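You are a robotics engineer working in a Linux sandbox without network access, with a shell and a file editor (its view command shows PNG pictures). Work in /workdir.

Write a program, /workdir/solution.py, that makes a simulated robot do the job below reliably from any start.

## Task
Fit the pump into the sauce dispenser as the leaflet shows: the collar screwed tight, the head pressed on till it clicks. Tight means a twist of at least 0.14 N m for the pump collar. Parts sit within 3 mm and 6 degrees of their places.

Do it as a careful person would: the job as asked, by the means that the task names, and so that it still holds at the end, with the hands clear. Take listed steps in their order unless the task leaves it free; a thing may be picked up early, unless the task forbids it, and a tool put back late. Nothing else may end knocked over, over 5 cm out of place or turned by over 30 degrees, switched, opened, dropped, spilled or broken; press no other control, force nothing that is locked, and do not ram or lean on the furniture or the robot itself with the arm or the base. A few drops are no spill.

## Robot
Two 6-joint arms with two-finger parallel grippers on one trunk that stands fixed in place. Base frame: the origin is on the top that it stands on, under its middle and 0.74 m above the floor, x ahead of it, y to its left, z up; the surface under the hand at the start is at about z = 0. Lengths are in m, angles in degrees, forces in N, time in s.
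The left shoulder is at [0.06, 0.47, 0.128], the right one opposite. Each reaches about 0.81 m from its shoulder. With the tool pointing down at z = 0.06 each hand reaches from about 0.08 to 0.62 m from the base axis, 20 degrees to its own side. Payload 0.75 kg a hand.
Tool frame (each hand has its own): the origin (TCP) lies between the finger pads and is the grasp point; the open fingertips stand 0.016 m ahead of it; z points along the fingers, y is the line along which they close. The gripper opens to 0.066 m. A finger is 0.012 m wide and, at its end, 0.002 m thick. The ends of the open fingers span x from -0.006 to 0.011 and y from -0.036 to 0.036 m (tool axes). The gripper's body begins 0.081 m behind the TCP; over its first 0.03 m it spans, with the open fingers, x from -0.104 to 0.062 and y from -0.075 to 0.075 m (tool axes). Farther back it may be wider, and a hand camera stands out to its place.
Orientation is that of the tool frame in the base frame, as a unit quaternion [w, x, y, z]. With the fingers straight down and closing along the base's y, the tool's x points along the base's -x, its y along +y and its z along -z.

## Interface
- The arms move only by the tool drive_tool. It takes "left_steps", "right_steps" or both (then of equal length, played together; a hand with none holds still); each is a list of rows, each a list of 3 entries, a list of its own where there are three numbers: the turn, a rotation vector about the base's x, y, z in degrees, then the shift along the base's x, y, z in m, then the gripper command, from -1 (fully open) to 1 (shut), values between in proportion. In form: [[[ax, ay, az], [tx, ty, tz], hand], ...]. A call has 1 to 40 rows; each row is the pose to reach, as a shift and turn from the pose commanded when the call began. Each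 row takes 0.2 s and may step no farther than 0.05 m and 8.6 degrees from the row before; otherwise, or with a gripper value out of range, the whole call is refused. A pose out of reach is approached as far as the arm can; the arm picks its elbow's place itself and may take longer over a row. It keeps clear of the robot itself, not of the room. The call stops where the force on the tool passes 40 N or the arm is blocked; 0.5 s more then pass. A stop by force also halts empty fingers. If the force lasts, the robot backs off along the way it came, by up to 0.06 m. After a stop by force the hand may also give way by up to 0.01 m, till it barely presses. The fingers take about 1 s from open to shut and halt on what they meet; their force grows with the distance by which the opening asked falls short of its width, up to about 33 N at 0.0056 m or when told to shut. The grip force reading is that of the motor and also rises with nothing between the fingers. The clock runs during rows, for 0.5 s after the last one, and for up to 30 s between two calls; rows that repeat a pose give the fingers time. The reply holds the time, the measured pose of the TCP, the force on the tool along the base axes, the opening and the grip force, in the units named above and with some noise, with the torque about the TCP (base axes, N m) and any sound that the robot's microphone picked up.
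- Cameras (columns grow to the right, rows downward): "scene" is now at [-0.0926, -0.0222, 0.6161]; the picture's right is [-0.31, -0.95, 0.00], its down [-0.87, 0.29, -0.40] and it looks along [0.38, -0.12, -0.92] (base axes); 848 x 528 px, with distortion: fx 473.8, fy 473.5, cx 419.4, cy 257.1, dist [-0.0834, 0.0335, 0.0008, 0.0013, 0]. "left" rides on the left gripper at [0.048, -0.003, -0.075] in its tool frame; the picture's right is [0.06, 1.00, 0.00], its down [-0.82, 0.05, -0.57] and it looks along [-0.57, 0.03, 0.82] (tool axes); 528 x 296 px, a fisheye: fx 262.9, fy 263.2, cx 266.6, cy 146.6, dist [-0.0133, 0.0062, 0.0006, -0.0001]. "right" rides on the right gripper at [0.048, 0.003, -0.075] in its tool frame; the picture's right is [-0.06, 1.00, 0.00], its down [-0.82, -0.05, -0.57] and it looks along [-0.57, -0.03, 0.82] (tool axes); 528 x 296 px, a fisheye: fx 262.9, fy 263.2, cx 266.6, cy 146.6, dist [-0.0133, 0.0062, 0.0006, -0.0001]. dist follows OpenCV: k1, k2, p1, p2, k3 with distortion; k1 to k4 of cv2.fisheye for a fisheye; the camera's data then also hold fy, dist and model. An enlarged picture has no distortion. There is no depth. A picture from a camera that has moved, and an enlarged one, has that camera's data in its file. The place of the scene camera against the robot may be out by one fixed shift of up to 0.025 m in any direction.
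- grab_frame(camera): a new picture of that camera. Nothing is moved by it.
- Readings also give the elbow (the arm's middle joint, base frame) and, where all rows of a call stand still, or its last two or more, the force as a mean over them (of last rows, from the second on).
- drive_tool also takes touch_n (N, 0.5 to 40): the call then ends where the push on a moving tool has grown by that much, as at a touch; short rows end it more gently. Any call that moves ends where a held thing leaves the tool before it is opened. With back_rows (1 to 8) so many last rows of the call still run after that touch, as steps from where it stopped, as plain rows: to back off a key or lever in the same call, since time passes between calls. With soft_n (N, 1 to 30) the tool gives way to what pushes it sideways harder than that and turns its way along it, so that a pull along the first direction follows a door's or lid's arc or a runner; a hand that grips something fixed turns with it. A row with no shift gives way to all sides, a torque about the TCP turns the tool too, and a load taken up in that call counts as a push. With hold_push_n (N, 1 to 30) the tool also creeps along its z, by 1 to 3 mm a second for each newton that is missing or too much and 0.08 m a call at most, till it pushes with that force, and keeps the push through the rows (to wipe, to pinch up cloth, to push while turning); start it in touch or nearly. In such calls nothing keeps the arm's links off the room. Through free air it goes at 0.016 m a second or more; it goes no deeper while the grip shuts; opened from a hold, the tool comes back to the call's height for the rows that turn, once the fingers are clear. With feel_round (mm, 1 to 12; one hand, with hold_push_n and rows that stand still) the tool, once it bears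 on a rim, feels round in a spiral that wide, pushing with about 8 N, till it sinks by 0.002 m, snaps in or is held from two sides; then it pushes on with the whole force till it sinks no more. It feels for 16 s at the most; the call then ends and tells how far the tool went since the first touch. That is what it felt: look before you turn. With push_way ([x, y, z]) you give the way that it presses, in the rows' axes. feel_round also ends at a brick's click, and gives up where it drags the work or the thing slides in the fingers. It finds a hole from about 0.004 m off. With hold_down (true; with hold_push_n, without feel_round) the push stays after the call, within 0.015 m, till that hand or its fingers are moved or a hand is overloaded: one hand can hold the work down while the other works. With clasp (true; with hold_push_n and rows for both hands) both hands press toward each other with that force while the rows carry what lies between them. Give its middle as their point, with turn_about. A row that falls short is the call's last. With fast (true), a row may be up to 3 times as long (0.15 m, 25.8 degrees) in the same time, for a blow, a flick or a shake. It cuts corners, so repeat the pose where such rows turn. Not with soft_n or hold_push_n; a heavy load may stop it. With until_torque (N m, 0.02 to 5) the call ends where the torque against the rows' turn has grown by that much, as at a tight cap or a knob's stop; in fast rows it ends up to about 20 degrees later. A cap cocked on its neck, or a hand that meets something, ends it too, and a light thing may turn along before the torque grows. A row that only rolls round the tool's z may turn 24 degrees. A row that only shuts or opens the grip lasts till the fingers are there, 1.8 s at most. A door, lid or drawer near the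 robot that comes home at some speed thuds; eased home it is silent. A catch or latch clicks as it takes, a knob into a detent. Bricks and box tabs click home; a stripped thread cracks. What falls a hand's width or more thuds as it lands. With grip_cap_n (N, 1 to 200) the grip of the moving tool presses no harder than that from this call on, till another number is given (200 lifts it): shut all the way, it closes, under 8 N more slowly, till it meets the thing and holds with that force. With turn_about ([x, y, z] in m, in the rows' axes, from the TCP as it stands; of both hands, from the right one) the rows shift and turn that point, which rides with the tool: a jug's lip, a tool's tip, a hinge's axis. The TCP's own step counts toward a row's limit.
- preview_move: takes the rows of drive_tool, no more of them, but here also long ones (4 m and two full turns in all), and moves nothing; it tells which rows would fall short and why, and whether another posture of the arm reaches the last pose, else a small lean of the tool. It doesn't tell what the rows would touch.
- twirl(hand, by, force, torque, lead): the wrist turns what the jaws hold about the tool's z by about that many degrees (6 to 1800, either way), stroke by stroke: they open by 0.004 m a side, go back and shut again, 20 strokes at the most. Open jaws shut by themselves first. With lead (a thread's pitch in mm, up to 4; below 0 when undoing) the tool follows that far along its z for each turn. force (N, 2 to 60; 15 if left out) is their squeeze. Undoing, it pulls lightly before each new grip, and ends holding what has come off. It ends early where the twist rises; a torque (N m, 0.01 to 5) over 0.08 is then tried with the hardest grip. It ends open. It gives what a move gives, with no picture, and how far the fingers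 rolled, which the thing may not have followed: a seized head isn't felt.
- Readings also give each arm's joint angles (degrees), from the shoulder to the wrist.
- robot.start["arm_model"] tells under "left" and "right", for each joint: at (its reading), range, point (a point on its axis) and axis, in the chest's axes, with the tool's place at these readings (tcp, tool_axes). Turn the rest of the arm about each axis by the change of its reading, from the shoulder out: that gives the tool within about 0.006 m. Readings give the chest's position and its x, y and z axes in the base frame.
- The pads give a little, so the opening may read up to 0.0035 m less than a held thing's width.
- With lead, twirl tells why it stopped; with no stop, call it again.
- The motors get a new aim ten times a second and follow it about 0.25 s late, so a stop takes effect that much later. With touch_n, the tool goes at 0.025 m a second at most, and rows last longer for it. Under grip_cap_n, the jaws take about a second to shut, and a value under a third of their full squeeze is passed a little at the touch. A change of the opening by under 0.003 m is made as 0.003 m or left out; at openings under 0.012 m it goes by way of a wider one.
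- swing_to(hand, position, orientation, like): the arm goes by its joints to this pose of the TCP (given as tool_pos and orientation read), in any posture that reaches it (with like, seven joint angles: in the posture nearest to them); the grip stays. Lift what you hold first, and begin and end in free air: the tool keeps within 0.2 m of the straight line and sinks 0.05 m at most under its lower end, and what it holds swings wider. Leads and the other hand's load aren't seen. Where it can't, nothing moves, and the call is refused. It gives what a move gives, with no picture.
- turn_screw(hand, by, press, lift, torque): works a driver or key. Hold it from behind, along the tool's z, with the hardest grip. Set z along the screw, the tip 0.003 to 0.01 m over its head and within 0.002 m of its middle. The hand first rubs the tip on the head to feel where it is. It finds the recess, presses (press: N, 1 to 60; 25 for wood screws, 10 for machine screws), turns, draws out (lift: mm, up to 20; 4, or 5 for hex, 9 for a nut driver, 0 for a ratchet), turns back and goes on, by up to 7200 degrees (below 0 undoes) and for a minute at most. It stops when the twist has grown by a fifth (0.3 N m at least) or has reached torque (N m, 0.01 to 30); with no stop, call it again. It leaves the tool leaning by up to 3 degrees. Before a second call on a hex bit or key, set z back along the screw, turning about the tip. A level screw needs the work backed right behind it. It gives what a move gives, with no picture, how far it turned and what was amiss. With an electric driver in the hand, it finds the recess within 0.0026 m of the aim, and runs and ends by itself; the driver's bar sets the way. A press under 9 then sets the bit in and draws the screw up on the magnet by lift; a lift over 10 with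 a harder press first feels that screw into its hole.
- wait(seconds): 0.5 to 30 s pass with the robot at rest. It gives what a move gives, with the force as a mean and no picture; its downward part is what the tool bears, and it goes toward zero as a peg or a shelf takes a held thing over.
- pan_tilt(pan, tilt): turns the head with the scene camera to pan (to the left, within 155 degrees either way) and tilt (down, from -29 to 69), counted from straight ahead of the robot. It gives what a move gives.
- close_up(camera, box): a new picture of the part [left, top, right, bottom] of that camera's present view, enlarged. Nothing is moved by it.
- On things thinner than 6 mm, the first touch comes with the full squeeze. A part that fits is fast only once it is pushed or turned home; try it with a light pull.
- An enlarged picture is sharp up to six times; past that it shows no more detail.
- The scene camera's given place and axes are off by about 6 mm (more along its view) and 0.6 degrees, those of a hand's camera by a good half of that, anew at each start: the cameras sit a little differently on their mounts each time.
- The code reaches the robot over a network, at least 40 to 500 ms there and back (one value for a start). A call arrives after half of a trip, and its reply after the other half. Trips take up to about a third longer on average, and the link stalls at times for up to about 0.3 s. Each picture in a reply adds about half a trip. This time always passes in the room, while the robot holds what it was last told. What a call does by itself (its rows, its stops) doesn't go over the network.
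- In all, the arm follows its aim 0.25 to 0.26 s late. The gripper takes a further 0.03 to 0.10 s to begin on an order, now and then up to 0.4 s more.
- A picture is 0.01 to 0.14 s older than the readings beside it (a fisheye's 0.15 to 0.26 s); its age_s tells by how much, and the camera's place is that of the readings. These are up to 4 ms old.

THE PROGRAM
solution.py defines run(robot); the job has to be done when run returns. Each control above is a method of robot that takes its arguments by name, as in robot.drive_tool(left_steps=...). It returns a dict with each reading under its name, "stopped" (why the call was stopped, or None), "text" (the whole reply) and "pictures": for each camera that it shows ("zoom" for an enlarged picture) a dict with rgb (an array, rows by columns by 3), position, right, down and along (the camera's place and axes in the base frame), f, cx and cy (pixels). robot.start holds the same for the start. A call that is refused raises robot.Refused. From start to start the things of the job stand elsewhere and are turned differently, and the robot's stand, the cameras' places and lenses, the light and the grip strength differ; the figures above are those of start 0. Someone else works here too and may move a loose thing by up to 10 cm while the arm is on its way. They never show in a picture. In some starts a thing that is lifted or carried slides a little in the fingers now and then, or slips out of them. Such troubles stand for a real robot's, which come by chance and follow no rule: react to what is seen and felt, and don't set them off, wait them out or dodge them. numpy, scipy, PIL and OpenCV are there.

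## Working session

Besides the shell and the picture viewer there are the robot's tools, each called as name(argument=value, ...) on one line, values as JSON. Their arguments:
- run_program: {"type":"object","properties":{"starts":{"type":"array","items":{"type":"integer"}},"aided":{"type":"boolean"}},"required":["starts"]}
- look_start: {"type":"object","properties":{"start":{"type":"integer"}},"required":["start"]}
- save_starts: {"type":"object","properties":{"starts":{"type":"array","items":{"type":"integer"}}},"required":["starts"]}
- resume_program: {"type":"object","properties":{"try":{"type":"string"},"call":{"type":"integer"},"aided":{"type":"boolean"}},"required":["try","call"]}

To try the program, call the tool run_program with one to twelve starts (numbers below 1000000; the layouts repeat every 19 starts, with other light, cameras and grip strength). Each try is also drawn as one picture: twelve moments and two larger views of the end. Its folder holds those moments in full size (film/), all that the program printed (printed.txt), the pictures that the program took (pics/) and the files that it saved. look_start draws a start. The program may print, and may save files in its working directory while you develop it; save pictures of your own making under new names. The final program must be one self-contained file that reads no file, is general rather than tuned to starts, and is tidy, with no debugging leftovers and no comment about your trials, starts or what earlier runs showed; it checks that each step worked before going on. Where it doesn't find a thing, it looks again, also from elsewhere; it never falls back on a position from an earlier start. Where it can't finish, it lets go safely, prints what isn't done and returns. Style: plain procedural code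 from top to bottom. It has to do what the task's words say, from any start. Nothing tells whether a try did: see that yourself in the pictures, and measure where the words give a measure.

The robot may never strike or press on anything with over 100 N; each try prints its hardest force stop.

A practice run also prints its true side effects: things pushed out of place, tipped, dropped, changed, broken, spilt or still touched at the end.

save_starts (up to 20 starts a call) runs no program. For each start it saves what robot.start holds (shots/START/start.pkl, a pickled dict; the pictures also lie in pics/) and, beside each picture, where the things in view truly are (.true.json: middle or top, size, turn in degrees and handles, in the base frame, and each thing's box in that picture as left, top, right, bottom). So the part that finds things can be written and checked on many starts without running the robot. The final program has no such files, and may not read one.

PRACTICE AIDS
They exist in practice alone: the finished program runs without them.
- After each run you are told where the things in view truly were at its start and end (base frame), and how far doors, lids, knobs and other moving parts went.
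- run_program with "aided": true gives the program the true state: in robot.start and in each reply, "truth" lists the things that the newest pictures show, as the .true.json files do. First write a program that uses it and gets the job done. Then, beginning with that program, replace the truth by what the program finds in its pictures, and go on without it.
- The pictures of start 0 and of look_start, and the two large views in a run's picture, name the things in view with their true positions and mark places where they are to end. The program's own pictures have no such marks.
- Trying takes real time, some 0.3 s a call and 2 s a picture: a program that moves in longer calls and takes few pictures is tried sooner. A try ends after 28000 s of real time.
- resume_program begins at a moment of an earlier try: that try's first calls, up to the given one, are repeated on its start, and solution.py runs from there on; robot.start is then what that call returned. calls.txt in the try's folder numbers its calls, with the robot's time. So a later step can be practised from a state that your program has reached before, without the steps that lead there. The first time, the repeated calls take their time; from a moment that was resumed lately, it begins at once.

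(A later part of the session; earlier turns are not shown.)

```bash
cd /workdir && cp solution.py /tmp/solution_d3.py && ./build.sh && cat build.sh && cat src/a_base.py src/b_vision.py
```

```text
1560 solution.py
#!/bin/bash
# usage: build.sh [dev file]  -> solution.py
cd /workdir
if [ -z "$1" ]; then cat src/[a-y]_*.py > solution.py; else cat src/[a-z]_*.py $@ > solution.py; fi
python3 -m py_compile solution.py && rm -rf __pycache__ && wc -l solution.py
"""Fit the pump into the sauce dispenser: barrel, spring, plunger, collar, head.

The things are found with the scene camera and measured by fitting the edges of
their shapes to enlarged pictures. Each part is taken and set in under the eye
of the hand's camera, which sees the part and its seat in the same picture, so
that the errors of the arm's readings cancel.

Poses are 4 x 4 matrices in metres; shapes are in millimetres, z up from the foot.
"""
from itertools import product

import cv2
import numpy as np
from scipy.spatial.transform import Rotation

MM = 0.001
HANDS = ("left", "right")
UP = np.array([0.0, 0.0, 1.0])
inv = np.linalg.inv
norm = np.linalg.norm

now = {}       # the robot, its last reply, what the hands do and hold, the corrections of readings
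things = {}    # name -> pose, for everything that stands free in the room
fitted = {}    # name -> pose on the dispenser, for the parts that are in
held = {}      # of the part in a hand: its name, the hand, and its pose in the tool frame


def need(condition, trouble):
    if not condition:
        raise RuntimeError(trouble)


# ---------------------------------------------------------------- geometry

def unit(v):
    return v / (norm(v, axis=-1, keepdims=True) + 1e-12)


def frame(position=(0, 0, 0), rotation=np.eye(3)):
    T = np.eye(4)
    T[:3, :3], T[:3, 3] = rotation, position
    return T


def turn(vector):
    return Rotation.from_rotvec(vector, degrees=True).as_matrix()


def rotvec(rotation):
    return Rotation.from_matrix(rotation).as_rotvec(degrees=True)


def rz(angle):
    c, s = np.cos(np.radians(angle)), np.sin(np.radians(angle))
    return np.array([[c, -s, 0], [s, c, 0], [0, 0, 1]])


def ry(angle):
    c, s = np.cos(np.radians(angle)), np.sin(np.radians(angle))
    return np.array([[c, 0, s], [0, 1, 0], [-s, 0, c]])


def spin(angle):
    return frame(rotation=rz(angle))


def rise(height):
    return frame(UP * height)


def apply(T, points):
    return np.asarray(points) @ T[:3, :3].T + T[:3, 3]


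def bearing(vector):
    return np.degrees(np.arctan2(vector[1], vector[0]))


def wrap(angle):
    return (angle + 180) % 360 - 180


def angle_between(a, b):
    return np.degrees(np.arccos(np.clip(unit(a) @ unit(b), -1, 1)))


def with_axis(T, axis):
    """The pose T, tipped the shortest way till its z lies along axis."""
    return frame(T[:3, 3], turn(unit(np.cross(T[:3, 2], axis)) * angle_between(T[:3, 2], axis)) @ T[:3, :3])


# ------------------------------------------------------------------ shapes
# rings (radius, z), lines (from, to) and rods (from, to, radius) give edges, sampled every
# step; tubes (bore, radius, foot, top) and hulls (half-spaces) are the solid; grain is the
# finest detail that the shape is true to.

def hull(*planes):
    planes = np.array(planes, float)
    return planes / norm(planes[:, :3], axis=1, keepdims=True)


def box(low, high):
    return hull(*np.column_stack([np.vstack([np.eye(3), -np.eye(3)]), np.r_[high, np.negative(low)]]))


def polygon(*corners):
    return list(zip(corners, corners[1:] + corners[:1]))


def rectangle(x, y, z):
    return polygon((-x, -y, z), (x, -y, z), (x, y, z), (-x, y, z))


def fingers(width):
    """The two fingers and the gripper's body, in the tool frame."""
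    y = width / MM / 2
    lines, hulls = [], [box((-50, -75, -200), (40, 75, -81))]
    for s in (1, -1):
        lines += [((8.2, s * y, 15.8), end) for end in ((-2.1, s * y, 15.8), (13.8, s * (y + 10.3), -10))]
        lines += [((-2.1, s * y, 15.8), (-10.9, s * (y + 1.5), -20))]
        hulls.append(hull((0, -s, 0, -y - 0.5), (0, s, 0.5, y + 11.5), (0, s, 0, y + 42), (1, 0, 0.21, 12.3),
                          (-1, 0, 0.24, 6.5), (0, 0, 1, 16.5), (0, 0, -1, 81)))
    return dict(step=0.5, lines=lines, hulls=hulls)


SHAPES = {
    "dispenser": dict(step=2, lines=rectangle(62, 75, 102), rings=[(22, 102), (22, 118.8), (16.7, 120)],
                      tubes=[(15.5, 22, 102, 118.8)], hulls=[box((-62, -75, 0), (62, 75, 102))]),
    "block": dict(step=3, lines=rectangle(95, 32, 36), hulls=[box((-95, -32, 0), (95, 32, 36))]),
    "leaflet": dict(step=8, grain=1.5,
                    lines=[((x, -93, 2), (x, 53, 265)) for x in (-211, -101, -1, 100, 210)]
                    + [((-210, y, z), (210, y, z)) for y, z in ((-93, 2), (-25, 124), (53, 265))],
                    hulls=[hull((0, -263, 146, 24751), (1, 0, 0, 210), (-1, 0, 0, 211), (0, 1, 0, 97),
                                (0, 0, 1, 265), (0, 0, -1, 0))]),
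    "barrel": dict(step=1.2, rings=[(6, 0), (14.75, 43.8), (20, 92), (20, 95), (16, 112), (13, 112), (11.5, 110.6)],
                   tubes=[(0, 6, 0, 40), (0, 14.75, 43.8, 48), (11.5, 14.75, 48, 92), (11.5, 20, 92, 95),
                          (11.5, 16, 95, 111.9)]),
    "spring": dict(step=1, grain=0.35, rings=[(9.6, 0.9), (9.6, 38.9), (8.2, 38.2)], tubes=[(8, 9.85, 2, 38)]),
    "plunger": dict(step=0.7, rings=[(11.1, 1), (11.1, 14.2), (11.1, 16.1), (11.1, 21), (6.5, 48.5), (4.5, 56.8),
                                     (3.3, 58)],
                    tubes=[(0, 11.1, 1, 21), (0, 6.5, 21, 48.5), (0, 4.5, 48.5, 56.8)]),
    "collar": dict(step=1.2, rings=[(25.7, 0), (26.3, 36.75), (25.15, 38), (7, 38)],
                   tubes=[(22.5, 25.7, 0, 4), (22.5, 26.5, 4, 33), (7, 26.3, 33, 36.75), (7, 25.15, 36.75, 38)]),
    "head": dict(step=1, rings=[(17, 0), (17, 21.4), (14.5, 24)], rods=[((0, -20, 15.8), (0, -58, 12.6), 4.5)],
                 tubes=[(0, 17, 0, 21.4), (0, 14.5, 21.4, 24)], hulls=[box((-3, -72, 9), (3, 0, 17))]),
}


def distance_to(shape, points):
    """A lower bound on the distance (mm) from points to a shape's solid."""
    found = [(points @ h[:, :3].T - h[:, 3]).max(1) for h in shape.get("hulls", ())]
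    for _, radius, foot, top in shape.get("tubes", ()):
        side = norm(points[:, :2], axis=1) - radius
        end = np.maximum(foot - points[:, 2], points[:, 2] - top)
        found.append(np.minimum(np.maximum(side, end), 0) + np.hypot(np.maximum(side, 0), np.maximum(end, 0)))
    return np.min(found, axis=0)


def hidden(shape, points, eye):
    """Which points the shape's solid hides from the eye."""
    ray = eye - points
    ray = np.where(np.abs(ray) < 1e-9, 1e-9, ray)
    skin = 0.15
    out = np.zeros(len(points), bool)
    for bore, radius, foot, top in shape.get("tubes", ()):
        ends = np.clip(np.sort((np.array([foot + skin, top - skin]) - points[:, 2:]) / ray[:, 2:]), 0, 1)
        nearest = np.clip(-(points[:, :2] * ray[:, :2]).sum(1) / (ray[:, :2] ** 2).sum(1), *ends.T)
        r = [norm(points[:, :2] + t[:, None] * ray[:, :2], axis=1) for t in (nearest, *ends.T)]
        out |= (ends[:, 1] > ends[:, 0]) & (r[0] < radius - skin) & (np.maximum(r[1], r[2]) > bore + skin)
    for h in shape.get("hulls", ()):
        rate = ray @ h[:, :3].T + 1e-12
        t = (h[:, 3] - skin - points @ h[:, :3].T) / rate
        out |= np.where(rate < 0, t, 0).max(1).clip(0) < np.where(rate > 0, t, 1).min(1).clip(None, 1)
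    return out


def curves(shape, eye):
    """Points and tangents along the edges and limbs of a shape, as seen from the eye."""
    step, points, tangents = shape["step"], [], []
    for radius, z in shape.get("rings", ()):
        a = np.linspace(0, 2 * np.pi, int(2 * np.pi * radius / step) + 6, endpoint=False)
        points.append(np.column_stack([radius * np.cos(a), radius * np.sin(a), np.full(len(a), z)]))
        tangents.append(np.column_stack([-np.sin(a), np.cos(a), 0 * a]))
    lines = [np.array(line, float) for line in shape.get("lines", ())]
    rods = [((0, 0, foot), (0, 0, top), radius) for _, radius, foot, top in shape.get("tubes", ())]
    for a, b, radius in rods + shape.get("rods", []):
        ends = np.array([a, b], float)
        along = unit(ends[1] - ends[0])
        out = eye - ends[0] - along * ((eye - ends[0]) @ along)
        c = radius / (norm(out) + 1e-9)
        if c < 0.98:
            lines += [ends + radius * (unit(out) * c + s * np.cross(along, unit(out)) * np.sqrt(1 - c * c))
                      for s in (1, -1)]
    for a, b in lines:
        n = int(norm(b - a) / step) + 1
        points.append(a + np.outer((np.arange(n) + 0.5) / n, b - a))
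        tangents.append(np.tile(unit(b - a), (n, 1)))
    return np.vstack(points), np.vstack(tangents)


def extent(model, T):
    """Points (m) that span a model: a list of (shape, pose within the model)."""
    return np.vstack([apply(T @ at, curves(shape, np.array([900.0, 0, 400]))[0] * MM) for shape, at in model])


def model_of(name):
    """A thing as a list of (shape, pose within it); the dispenser comes with the parts that show on it."""
    parts = [(SHAPES[part], at) for part, at in fitted.items() if name == "dispenser" and part != "spring"]
    return [(SHAPES[name], np.eye(4))] + parts


def placed(model, T):
    return [(shape, T @ at) for shape, at in model]


# ------------------------------------------------------------------ vision

def stated_pose(picture):
    axes = np.column_stack([picture["right"], picture["down"], picture["along"]])
    return frame(picture["position"], Rotation.from_matrix(axes).as_matrix())


def camera_pose(camera):
    if camera == "scene":
        return now["scene_error"] @ now["scene_stated"]
    return tool_pose(camera) @ now["mount"][camera]


def frame_pixels(camera, points):
    """Where points lie in the camera's own, distorted frame, and which are inside it."""
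    lens = now["robot"].start["pictures"][camera]
    c = apply(inv(camera_pose(camera)), points)
    r = norm(c[:, :2], axis=1) + 1e-9
    t = np.arctan2(r, c[:, 2])
    if lens.get("model") != "fisheye":
        t = np.tan(np.minimum(t, 1.0))
    k = lens.get("dist", (0, 0))
    pixels = c[:, :2] * (t * (1 + k[0] * t ** 2 + k[1] * t ** 4) / r)[:, None] * lens["f"] + [lens["cx"], lens["cy"]]
    size = np.array(lens["rgb"].shape[1::-1])
    return pixels, ((pixels > 0) & (pixels < size)).all(1), size


def enlarge(camera, area):
    """An enlarged picture of an area of the frame, with its gradients and the camera's pose."""
    reply = now["robot"].close_up(camera=camera, box=[int(round(v)) for v in area])
    picture = dict(reply["pictures"]["zoom"], camera=camera)
    if camera == "scene":
        now["scene_stated"] = stated_pose(picture)
    picture["T"] = camera_pose(camera)
    return add_gradients(picture)


def whole_scene():
    return enlarge("scene", np.r_[0, 0, frame_pixels("scene", UP[None])[2]])


def add_gradients(picture):
    image = cv2.GaussianBlur(np.sqrt(picture["rgb"].astype(np.float32) / 255 + 0.01), (0, 0), 1.0)
    picture["gx"] = cv2.Sobel(image, cv2.CV_32F, 1, 0, scale=0.125)
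    picture["gy"] = cv2.Sobel(image, cv2.CV_32F, 0, 1, scale=0.125)
    picture["noise"] = 2.5 * np.sqrt(np.median((picture["gx"] ** 2 + picture["gy"] ** 2).sum(2))) + 0.001
    return picture


def picture_of(camera, points, margin):
    """An enlarged picture that shows the points with a margin (m); None if they are out of view."""
    spread = np.vstack([points + margin * s * axis for axis in camera_pose(camera)[:3, :2].T for s in (1, -1)])
    pixels, inside, size = frame_pixels(camera, spread)
    if inside.mean() < 0.15:
        return None
    low, high = pixels[inside].min(0), pixels[inside].max(0)
    half = np.maximum((high - low) / 2, size / 12)
    middle = np.clip((low + high) / 2, half, size - half)
    return enlarge(camera, np.r_[middle - half, middle + half])


def project(picture, points):
    c = (points - picture["T"][:3, 3]) @ picture["T"][:3, :3]
    return c[..., :2] / np.maximum(c[..., 2:], 1e-3) * picture["f"] + [picture["cx"], picture["cy"]]


def outline(model, T, picture, blockers=()):
    """The model's visible edge points: in the room, in the picture, and their normals there."""
    eye = picture["T"][:3, 3]
    points, tangents = [], []
    for shape, at in placed(model, T):
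        p, t = curves(shape, apply(inv(at), eye) / MM)
        points.append(apply(at, p * MM))
        tangents.append(t @ at[:3, :3].T)
    points, tangents = np.vstack(points), np.vstack(tangents)
    pixels = project(picture, points)
    seen = ((pixels > 3) & (pixels < np.array(picture["rgb"].shape[1::-1]) - 4)).all(1)
    for shape, at in placed(model, T) + list(blockers):
        seen &= ~hidden(shape, apply(inv(at), points) / MM, apply(inv(at), eye) / MM)
    along = unit(project(picture, points + tangents * 1e-4) - pixels)
    return points[seen], pixels[seen], np.column_stack([-along[:, 1], along[:, 0]])[seen]


def nearest_edges(picture, pixels, normals, reach):
    """Along each normal, the offset of the best edge within reach (px), and how clear it is."""
    offsets = np.arange(-reach - 0.5, reach + 0.51, 0.5)
    along = normals[:, ::-1] * [1, -1]
    gx = gy = 0
    for slide in (-1.5, 0, 1.5):
        at = ((pixels + slide * along)[:, None] + offsets[:, None] * normals[:, None]).astype(np.float32)
        gx = gx + cv2.remap(picture["gx"], at, None, cv2.INTER_LINEAR) / 3
        gy = gy + cv2.remap(picture["gy"], at, None, cv2.INTER_LINEAR) / 3
    across, lengthwise = (norm(gx * d[:, None, :1] + gy * d[:, None, 1:], axis=2) for d in (normals, along))
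    clear = (across ** 2 - 3 * lengthwise ** 2) / (across ** 2 + lengthwise ** 2 + picture["noise"] ** 2)
    a, b, c = across[:, :-2], across[:, 1:-1], across[:, 2:]
    clear = clear[:, 1:-1].clip(0) * ((b >= a) & (b > c))
    best = np.arange(len(b)), np.argmax(clear * b ** 0.25 * np.exp(-(offsets[1:-1] / reach) ** 2), 1)
    between = np.clip(0.25 * (a - c)[best] / np.minimum((a - 2 * b + c)[best], -1e-9), -0.25, 0.25)
    return offsets[1:-1][best[1]] + between, clear[best]


def fit(model, T, picture, doubt, blockers=(), reaches=(10, 6, 4, 3, 2, 2), expected=None):
    """The pose that lays the model's edges on the picture's, and the share of them that match.

    doubt is how far the expected pose may be off: sideways and in height (mm), in tilt and in turn (degrees).
    """
    expected = T if expected is None else expected
    prior = np.diag(np.repeat(np.r_[np.multiply(doubt[:2], MM), np.radians(doubt[2:])], [2, 1, 2, 1]) ** -2.0)
    for reach in reaches:
        points, pixels, normals = outline(model, T, picture, blockers)
        if len(points) < 20:
            return T, 0.0
        offsets, clear = nearest_edges(picture, pixels, normals, reach)
        J = np.column_stack([((project(picture, points + 1e-5 * e) - pixels) * normals).sum(1) / 1e-5
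                             for e in np.eye(3)])
        J = np.hstack([J, np.cross(points - T[:3, 3], J)])
        pull = np.r_[expected[:3, 3] - T[:3, 3], np.radians(rotvec(expected[:3, :3] @ T[:3, :3].T))]
        step = np.zeros(6)
        for spread in reach / np.array([1, 2, 3, 4]):
            weight = 0.25 * clear / (1 + ((offsets - J @ step) / spread) ** 2) ** 2
            step = np.linalg.solve(J.T @ (J * weight[:, None]) + prior, J.T @ (weight * offsets) + prior @ pull)
        T = frame(T[:3, 3] + step[:3], turn(np.degrees(step[3:])) @ T[:3, :3])
    return T, float(np.mean(clear * np.exp(-(offsets - J @ step) ** 2)))


def edge_directions(picture, blur):
    """Two maps that tell how strongly, and which way, an edge runs near each pixel."""
    if ("edges", blur) not in picture:
        gx, gy = picture["gx"], picture["gy"]
        xx, yy, xy = (gx * gx).sum(2), (gy * gy).sum(2), (gx * gy).sum(2)
        maps = np.dstack([xx - yy, 2 * xy]) / (xx + yy + 2 * picture["noise"] ** 2)[..., None]
        picture["edges", blur] = cv2.GaussianBlur(maps.astype(np.float32), (0, 0), blur)
    return picture["edges", blur]


def sweep(model, T, picture, span, blockers=(), keep=3):
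    """The best few shifts of the model within span (m), as (score, pose)."""
    points, _, normals = outline(model, T, picture, blockers)
    if len(points) < 20:
        return []
    every = max(1, len(points) // 120)
    points, normals = points[::every], normals[::every]
    sight = points.mean(0) - picture["T"][:3, 3]
    pixel = norm(sight) / picture["f"]
    stride = max(1.5, span / pixel / 28)
    size = norm(points - points.mean(0), axis=1).max()
    across = np.arange(-span, span + 1e-9, stride * pixel)
    layers = int(np.clip(span / (1.5 * stride * pixel * norm(sight) / size), 1, 4))
    grid = np.stack(np.meshgrid(across, across, np.linspace(-span, span, 2 * layers + 1) * 0.7), -1).reshape(-1, 3)
    shifts = grid @ with_axis(picture["T"], sight)[:3, :3].T
    at = project(picture, points + shifts[:, None]).astype(np.float32)
    maps = edge_directions(picture, round(stride * 0.8, 1))
    wanted = np.column_stack([normals[:, 0] ** 2 - normals[:, 1] ** 2, 2 * normals[:, 0] * normals[:, 1]])
    score = (cv2.remap(maps, at, None, cv2.INTER_NEAREST) * wanted).sum(2).mean(1)
    found = []
    for _ in range(keep):
        i = score.argmax()
        found.append((score[i], frame(shifts[i]) @ T))
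        score[norm(grid[:, :2] - grid[i, :2], axis=1) < 3 * stride * pixel] = -1
    return found


def coarsened(picture, model, T):
    """The picture with no finer detail than the model is true to."""
    grain = min(shape.get("grain", 0.12) for shape, _ in model) * MM
    k = norm(T[:3, 3] - picture["T"][:3, 3]) / grain / picture["f"]
    if k > 0.9:
        return picture
    return add_gradients(dict(rgb=cv2.resize(picture["rgb"], None, fx=k, fy=k, interpolation=cv2.INTER_AREA),
                              T=picture["T"], f=picture["f"] * k,
                              cx=(picture["cx"] + 0.5) * k - 0.5, cy=(picture["cy"] + 0.5) * k - 0.5))


def match(model, T, picture, span, doubt, blockers=()):
    """Search for the model within span (m) of T, then fit it: its pose and the share of edges that match."""
    if picture is None:
        return T, 0.0
    picture = coarsened(picture, model, T)
    starts = [T] + [start for _, start in sweep(model, T, picture, span, blockers)]
    rough = [fit(model, start, picture, doubt, blockers, (16, 10, 6, 4, 3), T) for start in starts]
    rough.append(fit(model, T, picture, doubt, blockers, (4, 3, 3)))
    best, _ = max(rough, key=lambda found: found[1] - 0.03 * (norm(found[0][:3, 3] - T[:3, 3]) / span) ** 2)
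    return fit(model, best, picture, doubt, blockers, (4, 3, 2, 2), T)


def in_the_way(*without):
    """All that may hide something from a camera: what stands on the table, the hands and what they hold."""
    found = furnishings(*without) + [(fingers(opening(hand)), tool_pose(hand)) for hand in HANDS]
    if held and held["name"] not in without:
        found.append((SHAPES[held["name"]], held_pose()))
    return found


def calibrate_scene():
    """Correct the place of the scene camera by where it sees the foot of its own mast."""
    model = [(dict(step=2, rings=[(50, 38)], hulls=[box((-60, -60, 0), (-30, 60, 40))]), frame([0.001, 0, 0]))]
    picture = picture_of("scene", extent(model, np.eye(4)), 0.045)
    seen, quality = match(model, np.eye(4), picture, 0.04, (25, 15, 0.01, 0.01))
    if quality > 0.45:
        now["scene_error"] = inv(seen) @ now["scene_error"]
    return quality > 0.45


def calibrate_mount(hand):
    """Correct the place of a hand's camera by where it sees its own fingers."""
    model, T = [(dict(fingers(opening(hand)), hulls=[]), np.eye(4))], tool_pose(hand)
    picture = picture_of(hand, extent(model, T), 0.008)
    seen, quality = match(model, T, picture, 0.012, (4, 4, 0.25, 0.25))
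    if quality > 0.65:
        now["mount"][hand] = inv(seen) @ picture["T"]
    return quality > 0.65


def register(hand, seen, known):
    """Correct a hand's readings, so that what it saw at one pose lies at the pose where it is known to be."""
    roll = spin(joints_now(hand)[5])
    error = roll @ inv(now["read"][hand]) @ known @ inv(seen) @ tool_pose(hand) @ inv(roll)
    if norm(error[:3, 3]) > 0.032 or norm(rotvec(error[:3, :3])) > 13:
        return False
    now["skew"][hand] = error
    return True
```

```bash
cd /workdir && cat src/c_arm.py src/d_search.py
```

```text
# -------------------------------------------------------------------- arms

UPPER_ARM, ELBOW_OFFSET, FOREARM, HAND_LENGTH = 0.3059, 11.31, 0.3, 0.1997
OPEN = 0.066
SLACK = np.array([0.19, 0.68, 0.47, 0.15, 0.25, 0.2])   # degrees by which friction holds each joint back


def take_readings(reply):
    """Keep a reply's readings; True if its call ran to the end."""
    now["reply"] = reply
    for hand in HANDS:
        w, x, y, z = reply[hand + "_orientation"]
        now["read"][hand] = frame(reply[hand + "_tool_pos"], Rotation.from_quat([x, y, z, w]).as_matrix())
    return not reply.get("stopped")


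def skew(hand, roll):
    """How the tool truly lies from its reading, at an angle of the last joint."""
    return spin(-roll) @ now["skew"][hand] @ spin(roll)


def tool_pose(hand):
    return now["read"][hand] @ skew(hand, joints_now(hand)[5])


def held_pose():
    return tool_pose(held["hand"]) @ held["pose"]


def as_read(hand, T):
    """What the readings say when the tool is truly at T."""
    q = wrist_solution(hand, T @ inv(skew(hand, wrist_solution(hand, T)[5])))
    return T @ inv(skew(hand, q[5]))


def opening(hand):
    return now["reply"][hand + "_gripper_width"]


def gripping(hand, name):
    return abs(opening(hand) / MM + 1.2 - WAYS[name]["width"]) < 1.8


def holding(hand=None):
    """Whether the hand, or either hand, holds a part; a part that the fingers have lost is forgotten."""
    if held and opening(held["hand"]) < 0.004:
        held.clear()
    return bool(held) and hand in (None, held["hand"])


def shoulder(hand):
    start = now["robot"].start
    return np.add(start["chest position"], start["arm_model"][hand]["point"][1])


def joints_now(hand):
    mirror = 1 if hand == "right" else -1
    return np.delete(now["reply"][hand + "_joint angles"], 2) * [mirror, 1, 1, mirror, 1, mirror]


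def reading_at(hand, q):
    """The elbow's place and the tool's pose as they are read at six joint angles."""
    elbow = shoulder(hand) + UPPER_ARM * (rz(q[0]) @ ry(q[1] + ELBOW_OFFSET))[:, 2]
    fore = rz(q[0]) @ ry(q[1] + q[2])
    rotation = fore @ rz(q[3]) @ ry(q[4]) @ rz(q[5])
    return elbow, frame(elbow + FOREARM * fore[:, 2] + HAND_LENGTH * rotation[:, 2], rotation)


def arm_at(hand, q):
    elbow, T = reading_at(hand, q)
    return elbow, T @ skew(hand, q[5])


def wrist_solution(hand, T):
    """Joint angles that give a reading, with the elbow up and the wrist bent down."""
    wrist = T[:3, 3] - HAND_LENGTH * T[:3, 2] - shoulder(hand)
    d = np.clip(norm(wrist), 0.02, UPPER_ARM + FOREARM - 1e-5)
    lean = np.degrees(np.arctan2(norm(wrist[:2]), wrist[2]))
    upper, fore = (np.degrees(np.arccos((a * a + d * d - b * b) / (2 * a * d)))
                   for a, b in ((UPPER_ARM, FOREARM), (FOREARM, UPPER_ARM)))
    W = (rz(bearing(wrist)) @ ry(lean + fore)).T @ T[:3, :3]
    return np.array([bearing(wrist), lean - upper - ELBOW_OFFSET, upper + fore + ELBOW_OFFSET,
                     bearing(W[:, 2]), angle_between(W[:, 2], UP), bearing([-W[2, 0], W[2, 1]])])


def joints_for(hand, T):
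    """Joint angles for a tool pose, away from their limits; None if there are none."""
    q = wrist_solution(hand, as_read(hand, T))
    within = (q > [-165, -98, 27, -140, 12, -168]) & (q < [165, 66, 166, 140, 123, 168])
    return q if within.all() else None


def hand_spheres(width):
    """Spheres (x, y, z, radius in the tool frame) that cover the gripper."""
    spheres = [(0.003, s * (width / 2 + 0.8 * r), z, r) for s in (1, -1)
               for z, r in ((0.011, 0.005), (0, 0.008), (-0.015, 0.012), (-0.035, 0.017), (-0.06, 0.021))]
    spheres += [(x, y, -0.099, 0.02) for x in (-0.03, 0.007, 0.044) for y in np.linspace(-0.057, 0.057, 5)]
    spheres += [(x, y, z, 0.02) for x in (-0.058, -0.086) for y in (-0.025, 0.025) for z in (-0.099, -0.13)]
    return np.array(spheres + [(0.048, 0, -0.08, 0.014)] + [(0, 0, z, 0.045) for z in (-0.135, -0.17, -0.2)])


def fixed_parts():
    """The camera's mast, its foot and the feet of the arms."""
    mast = dict(step=40, tubes=[(0, 17, 0, 560)]), frame([0.016, 0, 0], ry(-16.4))
    plate = dict(step=20, rings=[(56, 38)], tubes=[(0, 50, 0, 38), (0, 45, 0, 65)]), np.eye(4)
    foot = dict(step=20, rings=[(110, 15)], lines=polygon((-215, -60, 0), (-215, 60, 0), (-215, 0, 70)),
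                tubes=[(0, 105, 0, 15), (0, 65, 0, 165)], hulls=[box((-205, -50, 0), (0, 50, 70))])
    return [mast, plate] + [(foot, frame(shoulder(hand) * [1, 1, 0])) for hand in HANDS]


def furnishings(*without):
    """Everything that stands on the table, as (shape, pose)."""
    found = fixed_parts()
    for name, T in things.items():
        if name not in without:
            found += placed(model_of(name), T)
    return [(shape, at) for shape, at in found if not any(shape is SHAPES.get(name) for name in without)]


def obstacles(*without):
    return [(shape, inv(T)) for shape, T in furnishings(*without)]


def clearance(hand, q, around, width=OPEN, load=None, fingertips=True):
    """How far (m) the arm, and the load (points in the tool frame), stay from the table and the obstacles."""
    elbow, T = arm_at(hand, q)
    spheres = hand_spheres(width)[0 if fingertips else 10:]
    if load is not None:
        spheres = np.vstack([spheres, np.column_stack([load, np.zeros(len(load))])])
    wrist = T[:3, 3] - HAND_LENGTH * T[:3, 2]
    points = np.vstack([apply(T, spheres[:, :3]), np.linspace(wrist, elbow, 7)[1:]])
    radii = np.r_[spheres[:, 3], np.full(6, 0.035)]
    gaps = [distance_to(shape, apply(back, points) / MM) * MM - radii + 0.004 * (radii < 0.009) for shape, back in around]
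    upper_arm = np.linspace(shoulder(hand), elbow, 8)[:6]
    folded = norm(points[:len(spheres), None] - upper_arm, axis=2).min(1) - spheres[:, 3] - 0.03
    return min(np.min(gaps), folded.min(), (points[:, 2] - radii + 0.02 * (radii < 0.009)).min())


def rows_for(hand, steps):
    return {hand + "_steps": [[rotvec(rotation).tolist(), list(map(float, shift)), now["grip"][hand]]
                              for rotation, shift in steps]}


def send(hand, steps, **options):
    """Play steps (turn matrix, shift) from the commanded pose; False if the move was stopped."""
    sag = now["aim"][hand] @ now["read"][hand][:3, :3].T
    done = take_readings(now["robot"].drive_tool(**rows_for(hand, steps), **options))
    now["aim"][hand] = turn(rotvec(steps[-1][0] @ now["aim"][hand] if done else sag @ now["read"][hand][:3, :3]))
    return done


def drive(hand, poses, **options):
    """Run through poses a row apart and come to rest, leading each joint by its slack; False if stopped."""
    q = wrist_solution(hand, now["read"][hand])
    lead = np.clip(now["ordered"][hand] - q, -SLACK, SLACK)
    orders = [reading_at(hand, q + lead)[1]]
    for T in poses + poses[-1:]:
        last, q = q, wrist_solution(hand, as_read(hand, T))
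        lead = np.clip(lead + SLACK * (q - last) / 0.025, -SLACK, SLACK)
        orders += line(orders[-1], reading_at(hand, q + lead)[1], 0.047, 8.2)
    now["ordered"][hand] = q + lead
    sag = now["aim"][hand] @ orders[0][:3, :3].T
    for i in range(0, len(orders) - 1, 40):
        if not send(hand, [(sag @ T[:3, :3] @ now["aim"][hand].T, T[:3, 3] - orders[i][:3, 3])
                           for T in orders[i + 1:i + 41]], **options):
            now["ordered"][hand] = wrist_solution(hand, now["read"][hand])
            return False
    return True


def stay(hand, rows=2, **options):
    return send(hand, [(np.eye(3), np.zeros(3))] * rows, **options)


def line(a, b, step, angle=5):
    """Poses from a to b, at most a step (m) and an angle apart."""
    shift, twist = b[:3, 3] - a[:3, 3], rotvec(b[:3, :3] @ a[:3, :3].T)
    n = int(max(norm(shift) / step, norm(twist) / angle)) + 1
    return [frame(a[:3, 3] + shift * k / n, turn(twist * k / n) @ a[:3, :3]) for k in range(1, n + 1)]


def glide(hand, T, step=0.015, **options):
    return drive(hand, line(tool_pose(hand), T, step), **options)


def settle(hand, T, sideways=0.6, height=1.5):
    """Bring the tool to T, and take out what the joints' friction leaves, to within so many mm."""
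    moved = glide(hand, T)
    for _ in range(5):
        at = tool_pose(hand)
        shift, twist = T[:3, 3] - at[:3, 3], rotvec(T[:3, :3] @ at[:3, :3].T)
        if not moved or (norm(shift[:2]) < sideways * MM and abs(shift[2]) < height * MM and norm(twist) < 0.7):
            break
        moved = drive(hand, [frame(at[:3, 3] + (0.8 * shift).clip(-0.004, 0.004),
                                   turn((0.7 * twist).clip(-2, 2)) @ at[:3, :3])])
    return moved


def bear_down(hand, T, depth):
    """Lower the command by a depth (m), and steer the yielding arm back onto the line and the lean of T."""
    at = tool_pose(hand)
    goal = frame(at[:3, 3] + (T[:3, 3] - at[:3, 3]) * [0.7, 0.7, 0] - depth * UP, T[:3, :3])
    return drive(hand, line(at, goal, 0.002))


def lower(hand, T):
    """Lower the tool to T by short steps, pushing only lightly on what holds it up, and take that push off again."""
    ahead = 0
    while ahead < 0.014 and tool_pose(hand)[2, 3] > T[2, 3] + 0.0015:
        height = tool_pose(hand)[2, 3]
        depth = np.clip(height - T[2, 3], 0.003, 0.005)
        if not bear_down(hand, T, depth):
            return
        ahead += depth - (height - tool_pose(hand)[2, 3])
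    if ahead > 0.009:
        bear_down(hand, T, 0.007 - ahead)


def set_grip(hand, width, force=200):
    now["grip"][hand] = float(np.clip(1 - 2 * width / OPEN, -1, 1))
    stay(hand, grip_cap_n=force)


def joint_path(hand, stations):
    """Joint angles, a row apart, through the stations."""
    path = []
    for a, b in zip(stations, stations[1:]):
        fine = [arm_at(hand, q)[1] for q in np.linspace(a, b, 9)]
        rows = max(max(norm(U[:3, 3] - V[:3, 3]) / 0.038, norm(rotvec(U[:3, :3] @ V[:3, :3].T)) / 7.5)
                   for U, V in zip(fine, fine[1:]))
        path += list(np.linspace(a, b, int(8 * rows) + 2)[1:])
    return path


def inward(hand, T):
    return unit((shoulder(hand) - T[:3, 3]) * [1, 1, 0])


def raised(hand, T, height, draw):
    """Joint angles for T lifted to a height and drawn in toward the shoulder, by more where the arm is too short."""
    for more in (0, 0.04, 0.08, 0.13, 0.2, -0.05, -0.1):
        q = joints_for(hand, frame(UP * (height - T[2, 3]) + (draw + more) * inward(hand, T)) @ T)
        if q is not None:
            return q
    return None


def route(hand, q_from, q_to, load=None, width=OPEN):
    """The shortest of a few paths between two postures that keeps clear of things, or else the clearest."""
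    around = obstacles()
    ends = [(arm_at(hand, q)[1], q) for q in (q_from, q_to)]
    wanted = min([0.025] + [clearance(hand, q, around, width, load) - 0.002 for _, q in ends])
    best = (-1, None)
    for draw, height in product((0, 0.1, 0.24), (0, 0.2, 0.25, 0.3, 0.36, 0.42)):
        over = [raised(hand, T, height, draw) for T, _ in ends if T[2, 3] < height - 0.01]
        path = joint_path(hand, [q_from] + [q for q in over if q is not None] + [q_to])
        gap = min(clearance(hand, q, around, width, load) for q in path)
        if gap >= wanted:
            return path
        best = max(best, (gap, path), key=lambda b: b[0])
    return best[1] if best[0] > 0 else None


def travel(hand, T):
    """Take the tool, and what it holds, to T through free air; False if it didn't get there."""
    goal = joints_for(hand, T)
    if goal is None:
        return False
    now["goal"] = hand, goal
    for _ in range(2):
        load = extent(model_of(held["name"]), held["pose"])[::20] if holding(hand) else None
        path = route(hand, joints_now(hand), goal, load, opening(hand))
        if path is None or not drive(hand, [arm_at(hand, q)[1] for q in path]):
            return False
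        at = tool_pose(hand)
        if norm(at[:3, 3] - T[:3, 3]) < 0.02 and norm(rotvec(at[:3, :3] @ T[:3, :3].T)) < 6:
            return True
    return False


def within_reach(hand, T):
    """Whether the robot itself finds that the arm gets to T, and a little nearer in, without meeting its body."""
    path = route(hand, joints_now(hand), joints_for(hand, rise(0.045) @ T))
    if path is None:
        return False
    poses = [reading_at(hand, q)[1] for q in path[::-(len(path) // 30 + 1)][::-1]]
    poses += [as_read(hand, frame(draw * inward(hand, T)) @ T) for draw in (0, 0.008)]
    at = now["read"][hand]
    steps = [(U[:3, :3] @ at[:3, :3].T, U[:3, 3] - at[:3, 3]) for U in poses]
    return "fall short" not in now["robot"].preview_move(**rows_for(hand, steps))["text"]


def tool_rotation(heading, pitch):
    """Fingers down and closing level, tipped forward by pitch along a heading."""
    return rz(heading) @ ry(180 - pitch)


def park(hand):
    """Take a hand out of the way, high on its own side."""
    T = frame(shoulder(hand) * [1, 1, 0] + [0.24, 0, 0.35], tool_rotation(0, 0))
    return norm(tool_pose(hand)[:3, 3] - T[:3, 3]) < 0.03 or travel(hand, T)


# --------------------------------------------------------------- searching
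# A tone is a range of brightness, blueness and greenness against the brown table. A thing
# is looked for where the points of its first pattern have its tone and those of the second have not.

TONES = dict(light=((0.15, 0.25, -9), (9, 9, 9)), grey=((-0.2, 0.23, -9), (9, 9, 9)),
             dark=((-9, 0.3, -9), (-0.1, 9, 9)), wood=((0.2, -0.5, 0.025), (9, 0.1, 9)),
             steel=((-0.5, 0.28, -9), (9, 9, 9)), orange=((-9, -9, -9), (9, -0.55, 9)))
PATTERNS = {
    "leaflet": ("light", dict(step=60, lines=polygon((-198, -86, 14), (198, -86, 14), (198, -44, 90), (-198, -44, 90))),
                dict(step=50, lines=polygon((-225, -44, 90), (-225, -107, 0), (225, -107, 0), (225, -44, 90))[:3])),
    "dispenser": ("light", dict(step=30, lines=rectangle(54, 67, 102)), dict(step=30, lines=rectangle(70, 83, 102))),
    "block": ("wood", dict(step=25, lines=rectangle(88, 25, 36)), dict(step=25, lines=rectangle(103, 40, 36))),
    "barrel": ("grey", dict(step=15, rings=[(9, 55), (9, 75), (14, 112)]), dict(step=30, rings=[(32, 45), (34, 100)])),
    "spring": ("steel", dict(step=15, rings=[(6, 15), (6, 33)]), dict(step=15, rings=[(26, 22)])),
    "plunger": ("orange", dict(step=15, rings=[(7, 14), (3, 42)]), dict(step=15, rings=[(28, 25)])),
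    "collar": ("dark", dict(step=15, rings=[(19, 10), (19, 36)]), dict(step=20, rings=[(45, 19)])),
    "head": ("light", dict(step=4, rings=[(11, 22)], lines=[((0, -22, 15), (0, -66, 12))] * 2),
             dict(step=8, lines=polygon((-13, -70, 12), (-27, 0, 12), (0, 29, 12), (27, 0, 12), (13, -70, 12))[:4])),
}
LYING = {"barrel": frame([-0.06, 0, 0.01], ry(83.8)), "spring": frame([-0.02, 0, 0.01], ry(90)),
         "plunger": frame([-0.02, 0, 0.0115], ry(95)), "collar": frame([-0.019, 0, 0.0263], ry(90))}
ROUND = ("barrel", "spring", "plunger", "collar")
TOPS = dict(table=0, block=0.036, dispenser=0.102)
HOLE = 0.026   # the height of the floor of the block's holes

# The share of a thing's edges that has to match: to be found in a search, and to be seen where it is expected.
FOUND = dict(leaflet=0.45, dispenser=0.45, block=0.55, barrel=0.45, spring=0.4, plunger=0.42, collar=0.42, head=0.47)
SEEN = 0.33


def pattern(name, which):
    return curves(PATTERNS[name][which], UP)[0] * MM


def levelled(seen, T, picture):
    """A seen pose, brought along the line of sight to the height and the tilt of T."""
    eye, place = picture["T"][:3, 3], seen[:3, 3]
    return frame(eye + (place - eye) * (T[2, 3] - eye[2]) / (place[2] - eye[2]),
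                 rz(rotvec(seen[:3, :3] @ T[:3, :3].T)[2]) @ T[:3, :3])


def tone_map(picture, tone, known):
    """1 where a pixel has the tone, 0 where it hasn't, 0.5 where a known thing is in the way."""
    colour = np.log(cv2.GaussianBlur(picture["rgb"].astype(np.float32), (0, 0), 0.8) + 8)
    colour = colour @ np.array([[1 / 3, -1, -0.5], [1 / 3, 0, 1], [1 / 3, 1, -0.5]], np.float32)
    colour -= np.median(colour[colour[..., 1] <= np.percentile(colour[..., 1], 40)], 0)
    found = ((colour > TONES[tone][0]) & (colour < TONES[tone][1])).all(2).astype(np.float32)
    for shape, at in known:
        points = curves(shape, apply(inv(at), picture["T"][:3, 3]) / MM)[0] * MM
        points = apply(at, np.vstack([points, points * [1, 1, 0]]))
        points = points[(points - picture["T"][:3, 3]) @ picture["T"][:3, 2] > 0.03]
        if len(points):
            cv2.fillConvexPoly(found, cv2.convexHull(project(picture, points).astype(np.int32)), 0.5)
    return found


def tones_at(picture, tones, places, points):
    """The tone under each of the points, when they are shifted to each of the places."""
    at = project(picture, places[:, None] + points).astype(np.float32)
    return np.vstack([cv2.remap(tones, part, None, cv2.INTER_NEAREST, borderValue=0.5)
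                      for part in np.array_split(at, len(at) // 30000 + 1)])


def guesses(name, rest, support, picture):
    """The likeliest few poses for a thing that rests in a given way on the table or on another thing."""
    known = furnishings(name, support)
    tones = tone_map(picture, PATTERNS[name][0], known)
    inner, outer = apply(rest, pattern(name, 1)), apply(rest, pattern(name, 2))
    middle = inner.mean(0) * [1, 1, 0]
    inner, outer = inner - middle, outer - middle
    step = np.clip(np.ptp(inner, axis=0).max() / 30, 0.004, 0.01)
    places = np.reshape(np.meshgrid(np.arange(-0.18, 0.7, step), np.arange(-0.6, 0.6, step), TOPS[support]), (3, -1)).T
    places = places[norm(places - picture["T"][:3, 3], axis=1) < (1 if picture["camera"] == "scene" else 0.45)]
    if support in things:
        places = places[distance_to(SHAPES[support], apply(inv(things[support]), places) / MM) < 5]
    if len(places):
        places = places[(tones_at(picture, tones, places, inner[::len(inner) // 10]) == 1).mean(1) > 0.15]
    poses, scores = [], []
    for yaw in range(0, 1 if name in ROUND and rest[2, 2] > 0.5 else 360, 8) if len(places) else ():
        within, around = (tones_at(picture, tones, places, points @ rz(yaw).T).mean(1) for points in (inner, outer))
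        scores.append(within - around)
        poses.append(np.column_stack([places - rz(yaw) @ middle, np.full(len(places), yaw)]))
    found, scores, poses = [], np.ravel(scores), np.reshape(poses, (-1, 4))
    while len(found) < 6 and scores.max(initial=0) > 0.3:
        score, pose = scores.max(), poses[scores.argmax()]
        scores[(norm(poses[:, :2] - pose[:2], axis=1) < 0.025) & (abs(wrap(poses[:, 3] - pose[3])) < 45)] = 0
        T = frame(pose[:3], rz(pose[3])) @ rest
        seen, quality = fit(model_of(name), T, picture, (10, 2, 0.3, 8), known, (6, 4, 3, 2, 2))
        found.append((score + quality, levelled(seen, T, picture)))
    return [T for score, T in sorted(found, key=lambda guess: -guess[0])[:3] if score > 0.7]


def guesses_by_edges(name, picture):
    """The likeliest few poses for a part that stands on the dispenser's top, against which its tone is lost."""
    found = []
    for yaw in range(0, 1 if name in ROUND else 360, 12):
        T = things["dispenser"] @ rise(TOPS["dispenser"]) @ spin(yaw)
        for _, start in sweep(model_of(name), T, picture, 0.08):
            seen, quality = fit(model_of(name), start, picture, (8, 8, 1, 8), furnishings(name), (6, 4, 3, 2, 2))
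            found.append((quality, levelled(seen, T, picture)))
    return [T for _, T in sorted(found, key=lambda guess: -guess[0])[:2]]


def candidates(name, overview):
    """Where a thing may be: where it was, in the block's holes, on the table; a part that was touched, anywhere."""
    if name in things:
        yield things[name]
    if name in ("spring", "plunger") and "block" in things:
        tones = tone_map(overview, PATTERNS[name][0], ())
        for x in (0, 0.06, -0.06):
            T = things["block"] @ frame([x, 0, HOLE])
            if tones_at(overview, tones, T[None, :3, 3], pattern(name, 1)).mean() > 0.3:
                yield T
    if name not in now["touched"]:
        yield from guesses(name, np.eye(4), "table", overview)
        return
    for support in ["table"] + [other for other in TOPS if other in things]:
        if support == "dispenser" and PATTERNS[name][0] not in ("dark", "orange"):
            yield from guesses_by_edges(name, overview)
        else:
            for rest in [np.eye(4)] + ([LYING[name]] if name in LYING else []):
                yield from guesses(name, rest, support, overview)


def locate(name, camera, overview):
    """Zoom in on the places where a thing may be, and note its pose where its edges match; True if they do."""
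    best = FOUND[name]
    for T in candidates(name, overview):
        model, around = model_of(name), in_the_way(name)
        picture = picture_of(camera, extent(model, T), 0.03)
        tilt = 6 if T[2, 2] < 0.5 else 1 if camera == "scene" else 2.5
        seen, quality = match(model, T, picture, 0.025, (15, 5, tilt, 8), around)
        if quality > best and len(outline(model, seen, picture, around)[0]) > 0.25 * len(extent(model, seen)):
            best, things[name] = quality, levelled(seen, T, picture)
            if name not in now["touched"]:
                break
    return best > FOUND[name]


def survey():
    """With the hands out of the way, see where everything is that is neither fitted nor held."""
    for hand in HANDS:
        park(hand)
    overview = whole_scene()
    last = things.get("dispenser")
    locate("leaflet", "scene", overview)
    if not locate("dispenser", "scene", overview):
        things.pop("dispenser", None)
    for name in ("block", "collar", "head", "barrel", "plunger", "spring"):
        if name not in fitted and not (holding() and name == held["name"]):
            locate(name, "scene", overview)
    find("dispenser")
    if last is None or norm(things["dispenser"][:3, 3] - last[:3, 3]) > 0.006:
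        now["checked"].clear()


def viewpoints(point, distance, hands, pitches=(0, 12, 24, 36)):
    """Poses from which a hand's camera sees a point from a distance, the easiest first, as (cost, hand, pose)."""
    around, found = obstacles(), []
    screens = [(shape, back) for shape, back in around if distance_to(shape, apply(back, [point]) / MM)[0] > 15]
    sight = frame([0.048 - distance * 0.35, 0, -0.075 + distance * 0.937])
    for hand, heading, pitch in product(hands, range(0, 360, 15), pitches):
        T = frame(point, tool_rotation(heading, pitch)) @ inv(sight)
        cost = strain(hand, [T], around, OPEN, 0.03) + ((pitch - 15) / 20) ** 2
        eye = (T @ now["mount"][hand])[:3, 3]
        if cost < np.inf and not any(hidden(shape, apply(back, [point]) / MM, apply(back, eye) / MM)[0]
                                     for shape, back in screens):
            found.append((cost, hand, T))
    return sorted(found, key=lambda view: view[0])


def free_hands():
    return [hand for hand in HANDS if not holding(hand)]


def go_and_look(views):
    """Take a hand to the first of the views that it can get to; that hand, or None."""
    for _, hand, T in views[:3]:
        park(HANDS[hand == "left"])
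        if travel(hand, T):
            return hand
    return None


def find(name):
    """Make sure that a thing's place is known: the hands look for it where the scene camera has not found it."""
    eye = camera_pose("scene")[:3, 3]
    behind = [things[screen][:3, 3] + gap * unit((things[screen][:3, 3] - eye) * [1, 1, 0])
              for screen, gap in (("dispenser", 0.135), ("block", 0.07)) if screen in things]
    elsewhere = [(-0.12, 0, 0)] + [(x, y, 0) for x in (0.15, 0.42, -0.1) for y in (0.24, -0.24)]
    for point in behind + elsewhere:
        if name in things:
            return
        views = viewpoints(point + (0.13 if name == "dispenser" else 0.03) * UP, 0.3, free_hands())
        if views and "dispenser" in things:
            check_hand(views[0][1])
        hand = go_and_look(views)
        overview = hand and picture_of(hand, np.array([point]), 0.18)
        if overview:
            locate(name, hand, overview)
    if name in WAYS:
        now["touched"].add(name)
    need(name in things, f"the {name} is not to be found")


def read_label(picture):
    """Tell from a picture which of the dispenser's two narrow faces has the label, and make that its -y face.

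    The label shows as a dark stripe between two light ones.
    """
    eye = picture["T"][:3, 3]
    seen, quality = match(model_of("dispenser"), things["dispenser"], picture, 0.008, (5, 5, 1, 1),
                          in_the_way("dispenser"))
    grid = np.array([(x, -76, z) for z in range(22, 86, 3) for x in range(-40, 41, 5)]) * MM
    for yaw in (0, 180):
        points, outward = apply(seen @ spin(yaw), grid), -(seen @ spin(yaw))[:3, 1]
        pixels = project(picture, points)
        shown = ((pixels > 0) & (pixels < picture["rgb"].shape[1::-1])).all(1)
        for shape, at in in_the_way("dispenser"):
            shown &= ~hidden(shape, apply(inv(at), points) / MM, apply(inv(at), eye) / MM)
        if quality > SEEN and unit(eye - points.mean(0)) @ outward > 0.17 and shown.reshape(-1, 17).sum(1).min() > 11:
            blue = cv2.remap(picture["rgb"][..., 2], pixels.astype(np.float32)[None], None, cv2.INTER_LINEAR)
            rows = np.median(np.log(blue.reshape(-1, 17) + 8.0), axis=1)
            stripe = np.minimum(np.maximum.accumulate(rows), np.maximum.accumulate(rows[::-1])[::-1]) - rows
            things["dispenser"] = things["dispenser"] @ spin(yaw if stripe.max() > 0.4 else yaw + 180)
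            return True
    return False
```

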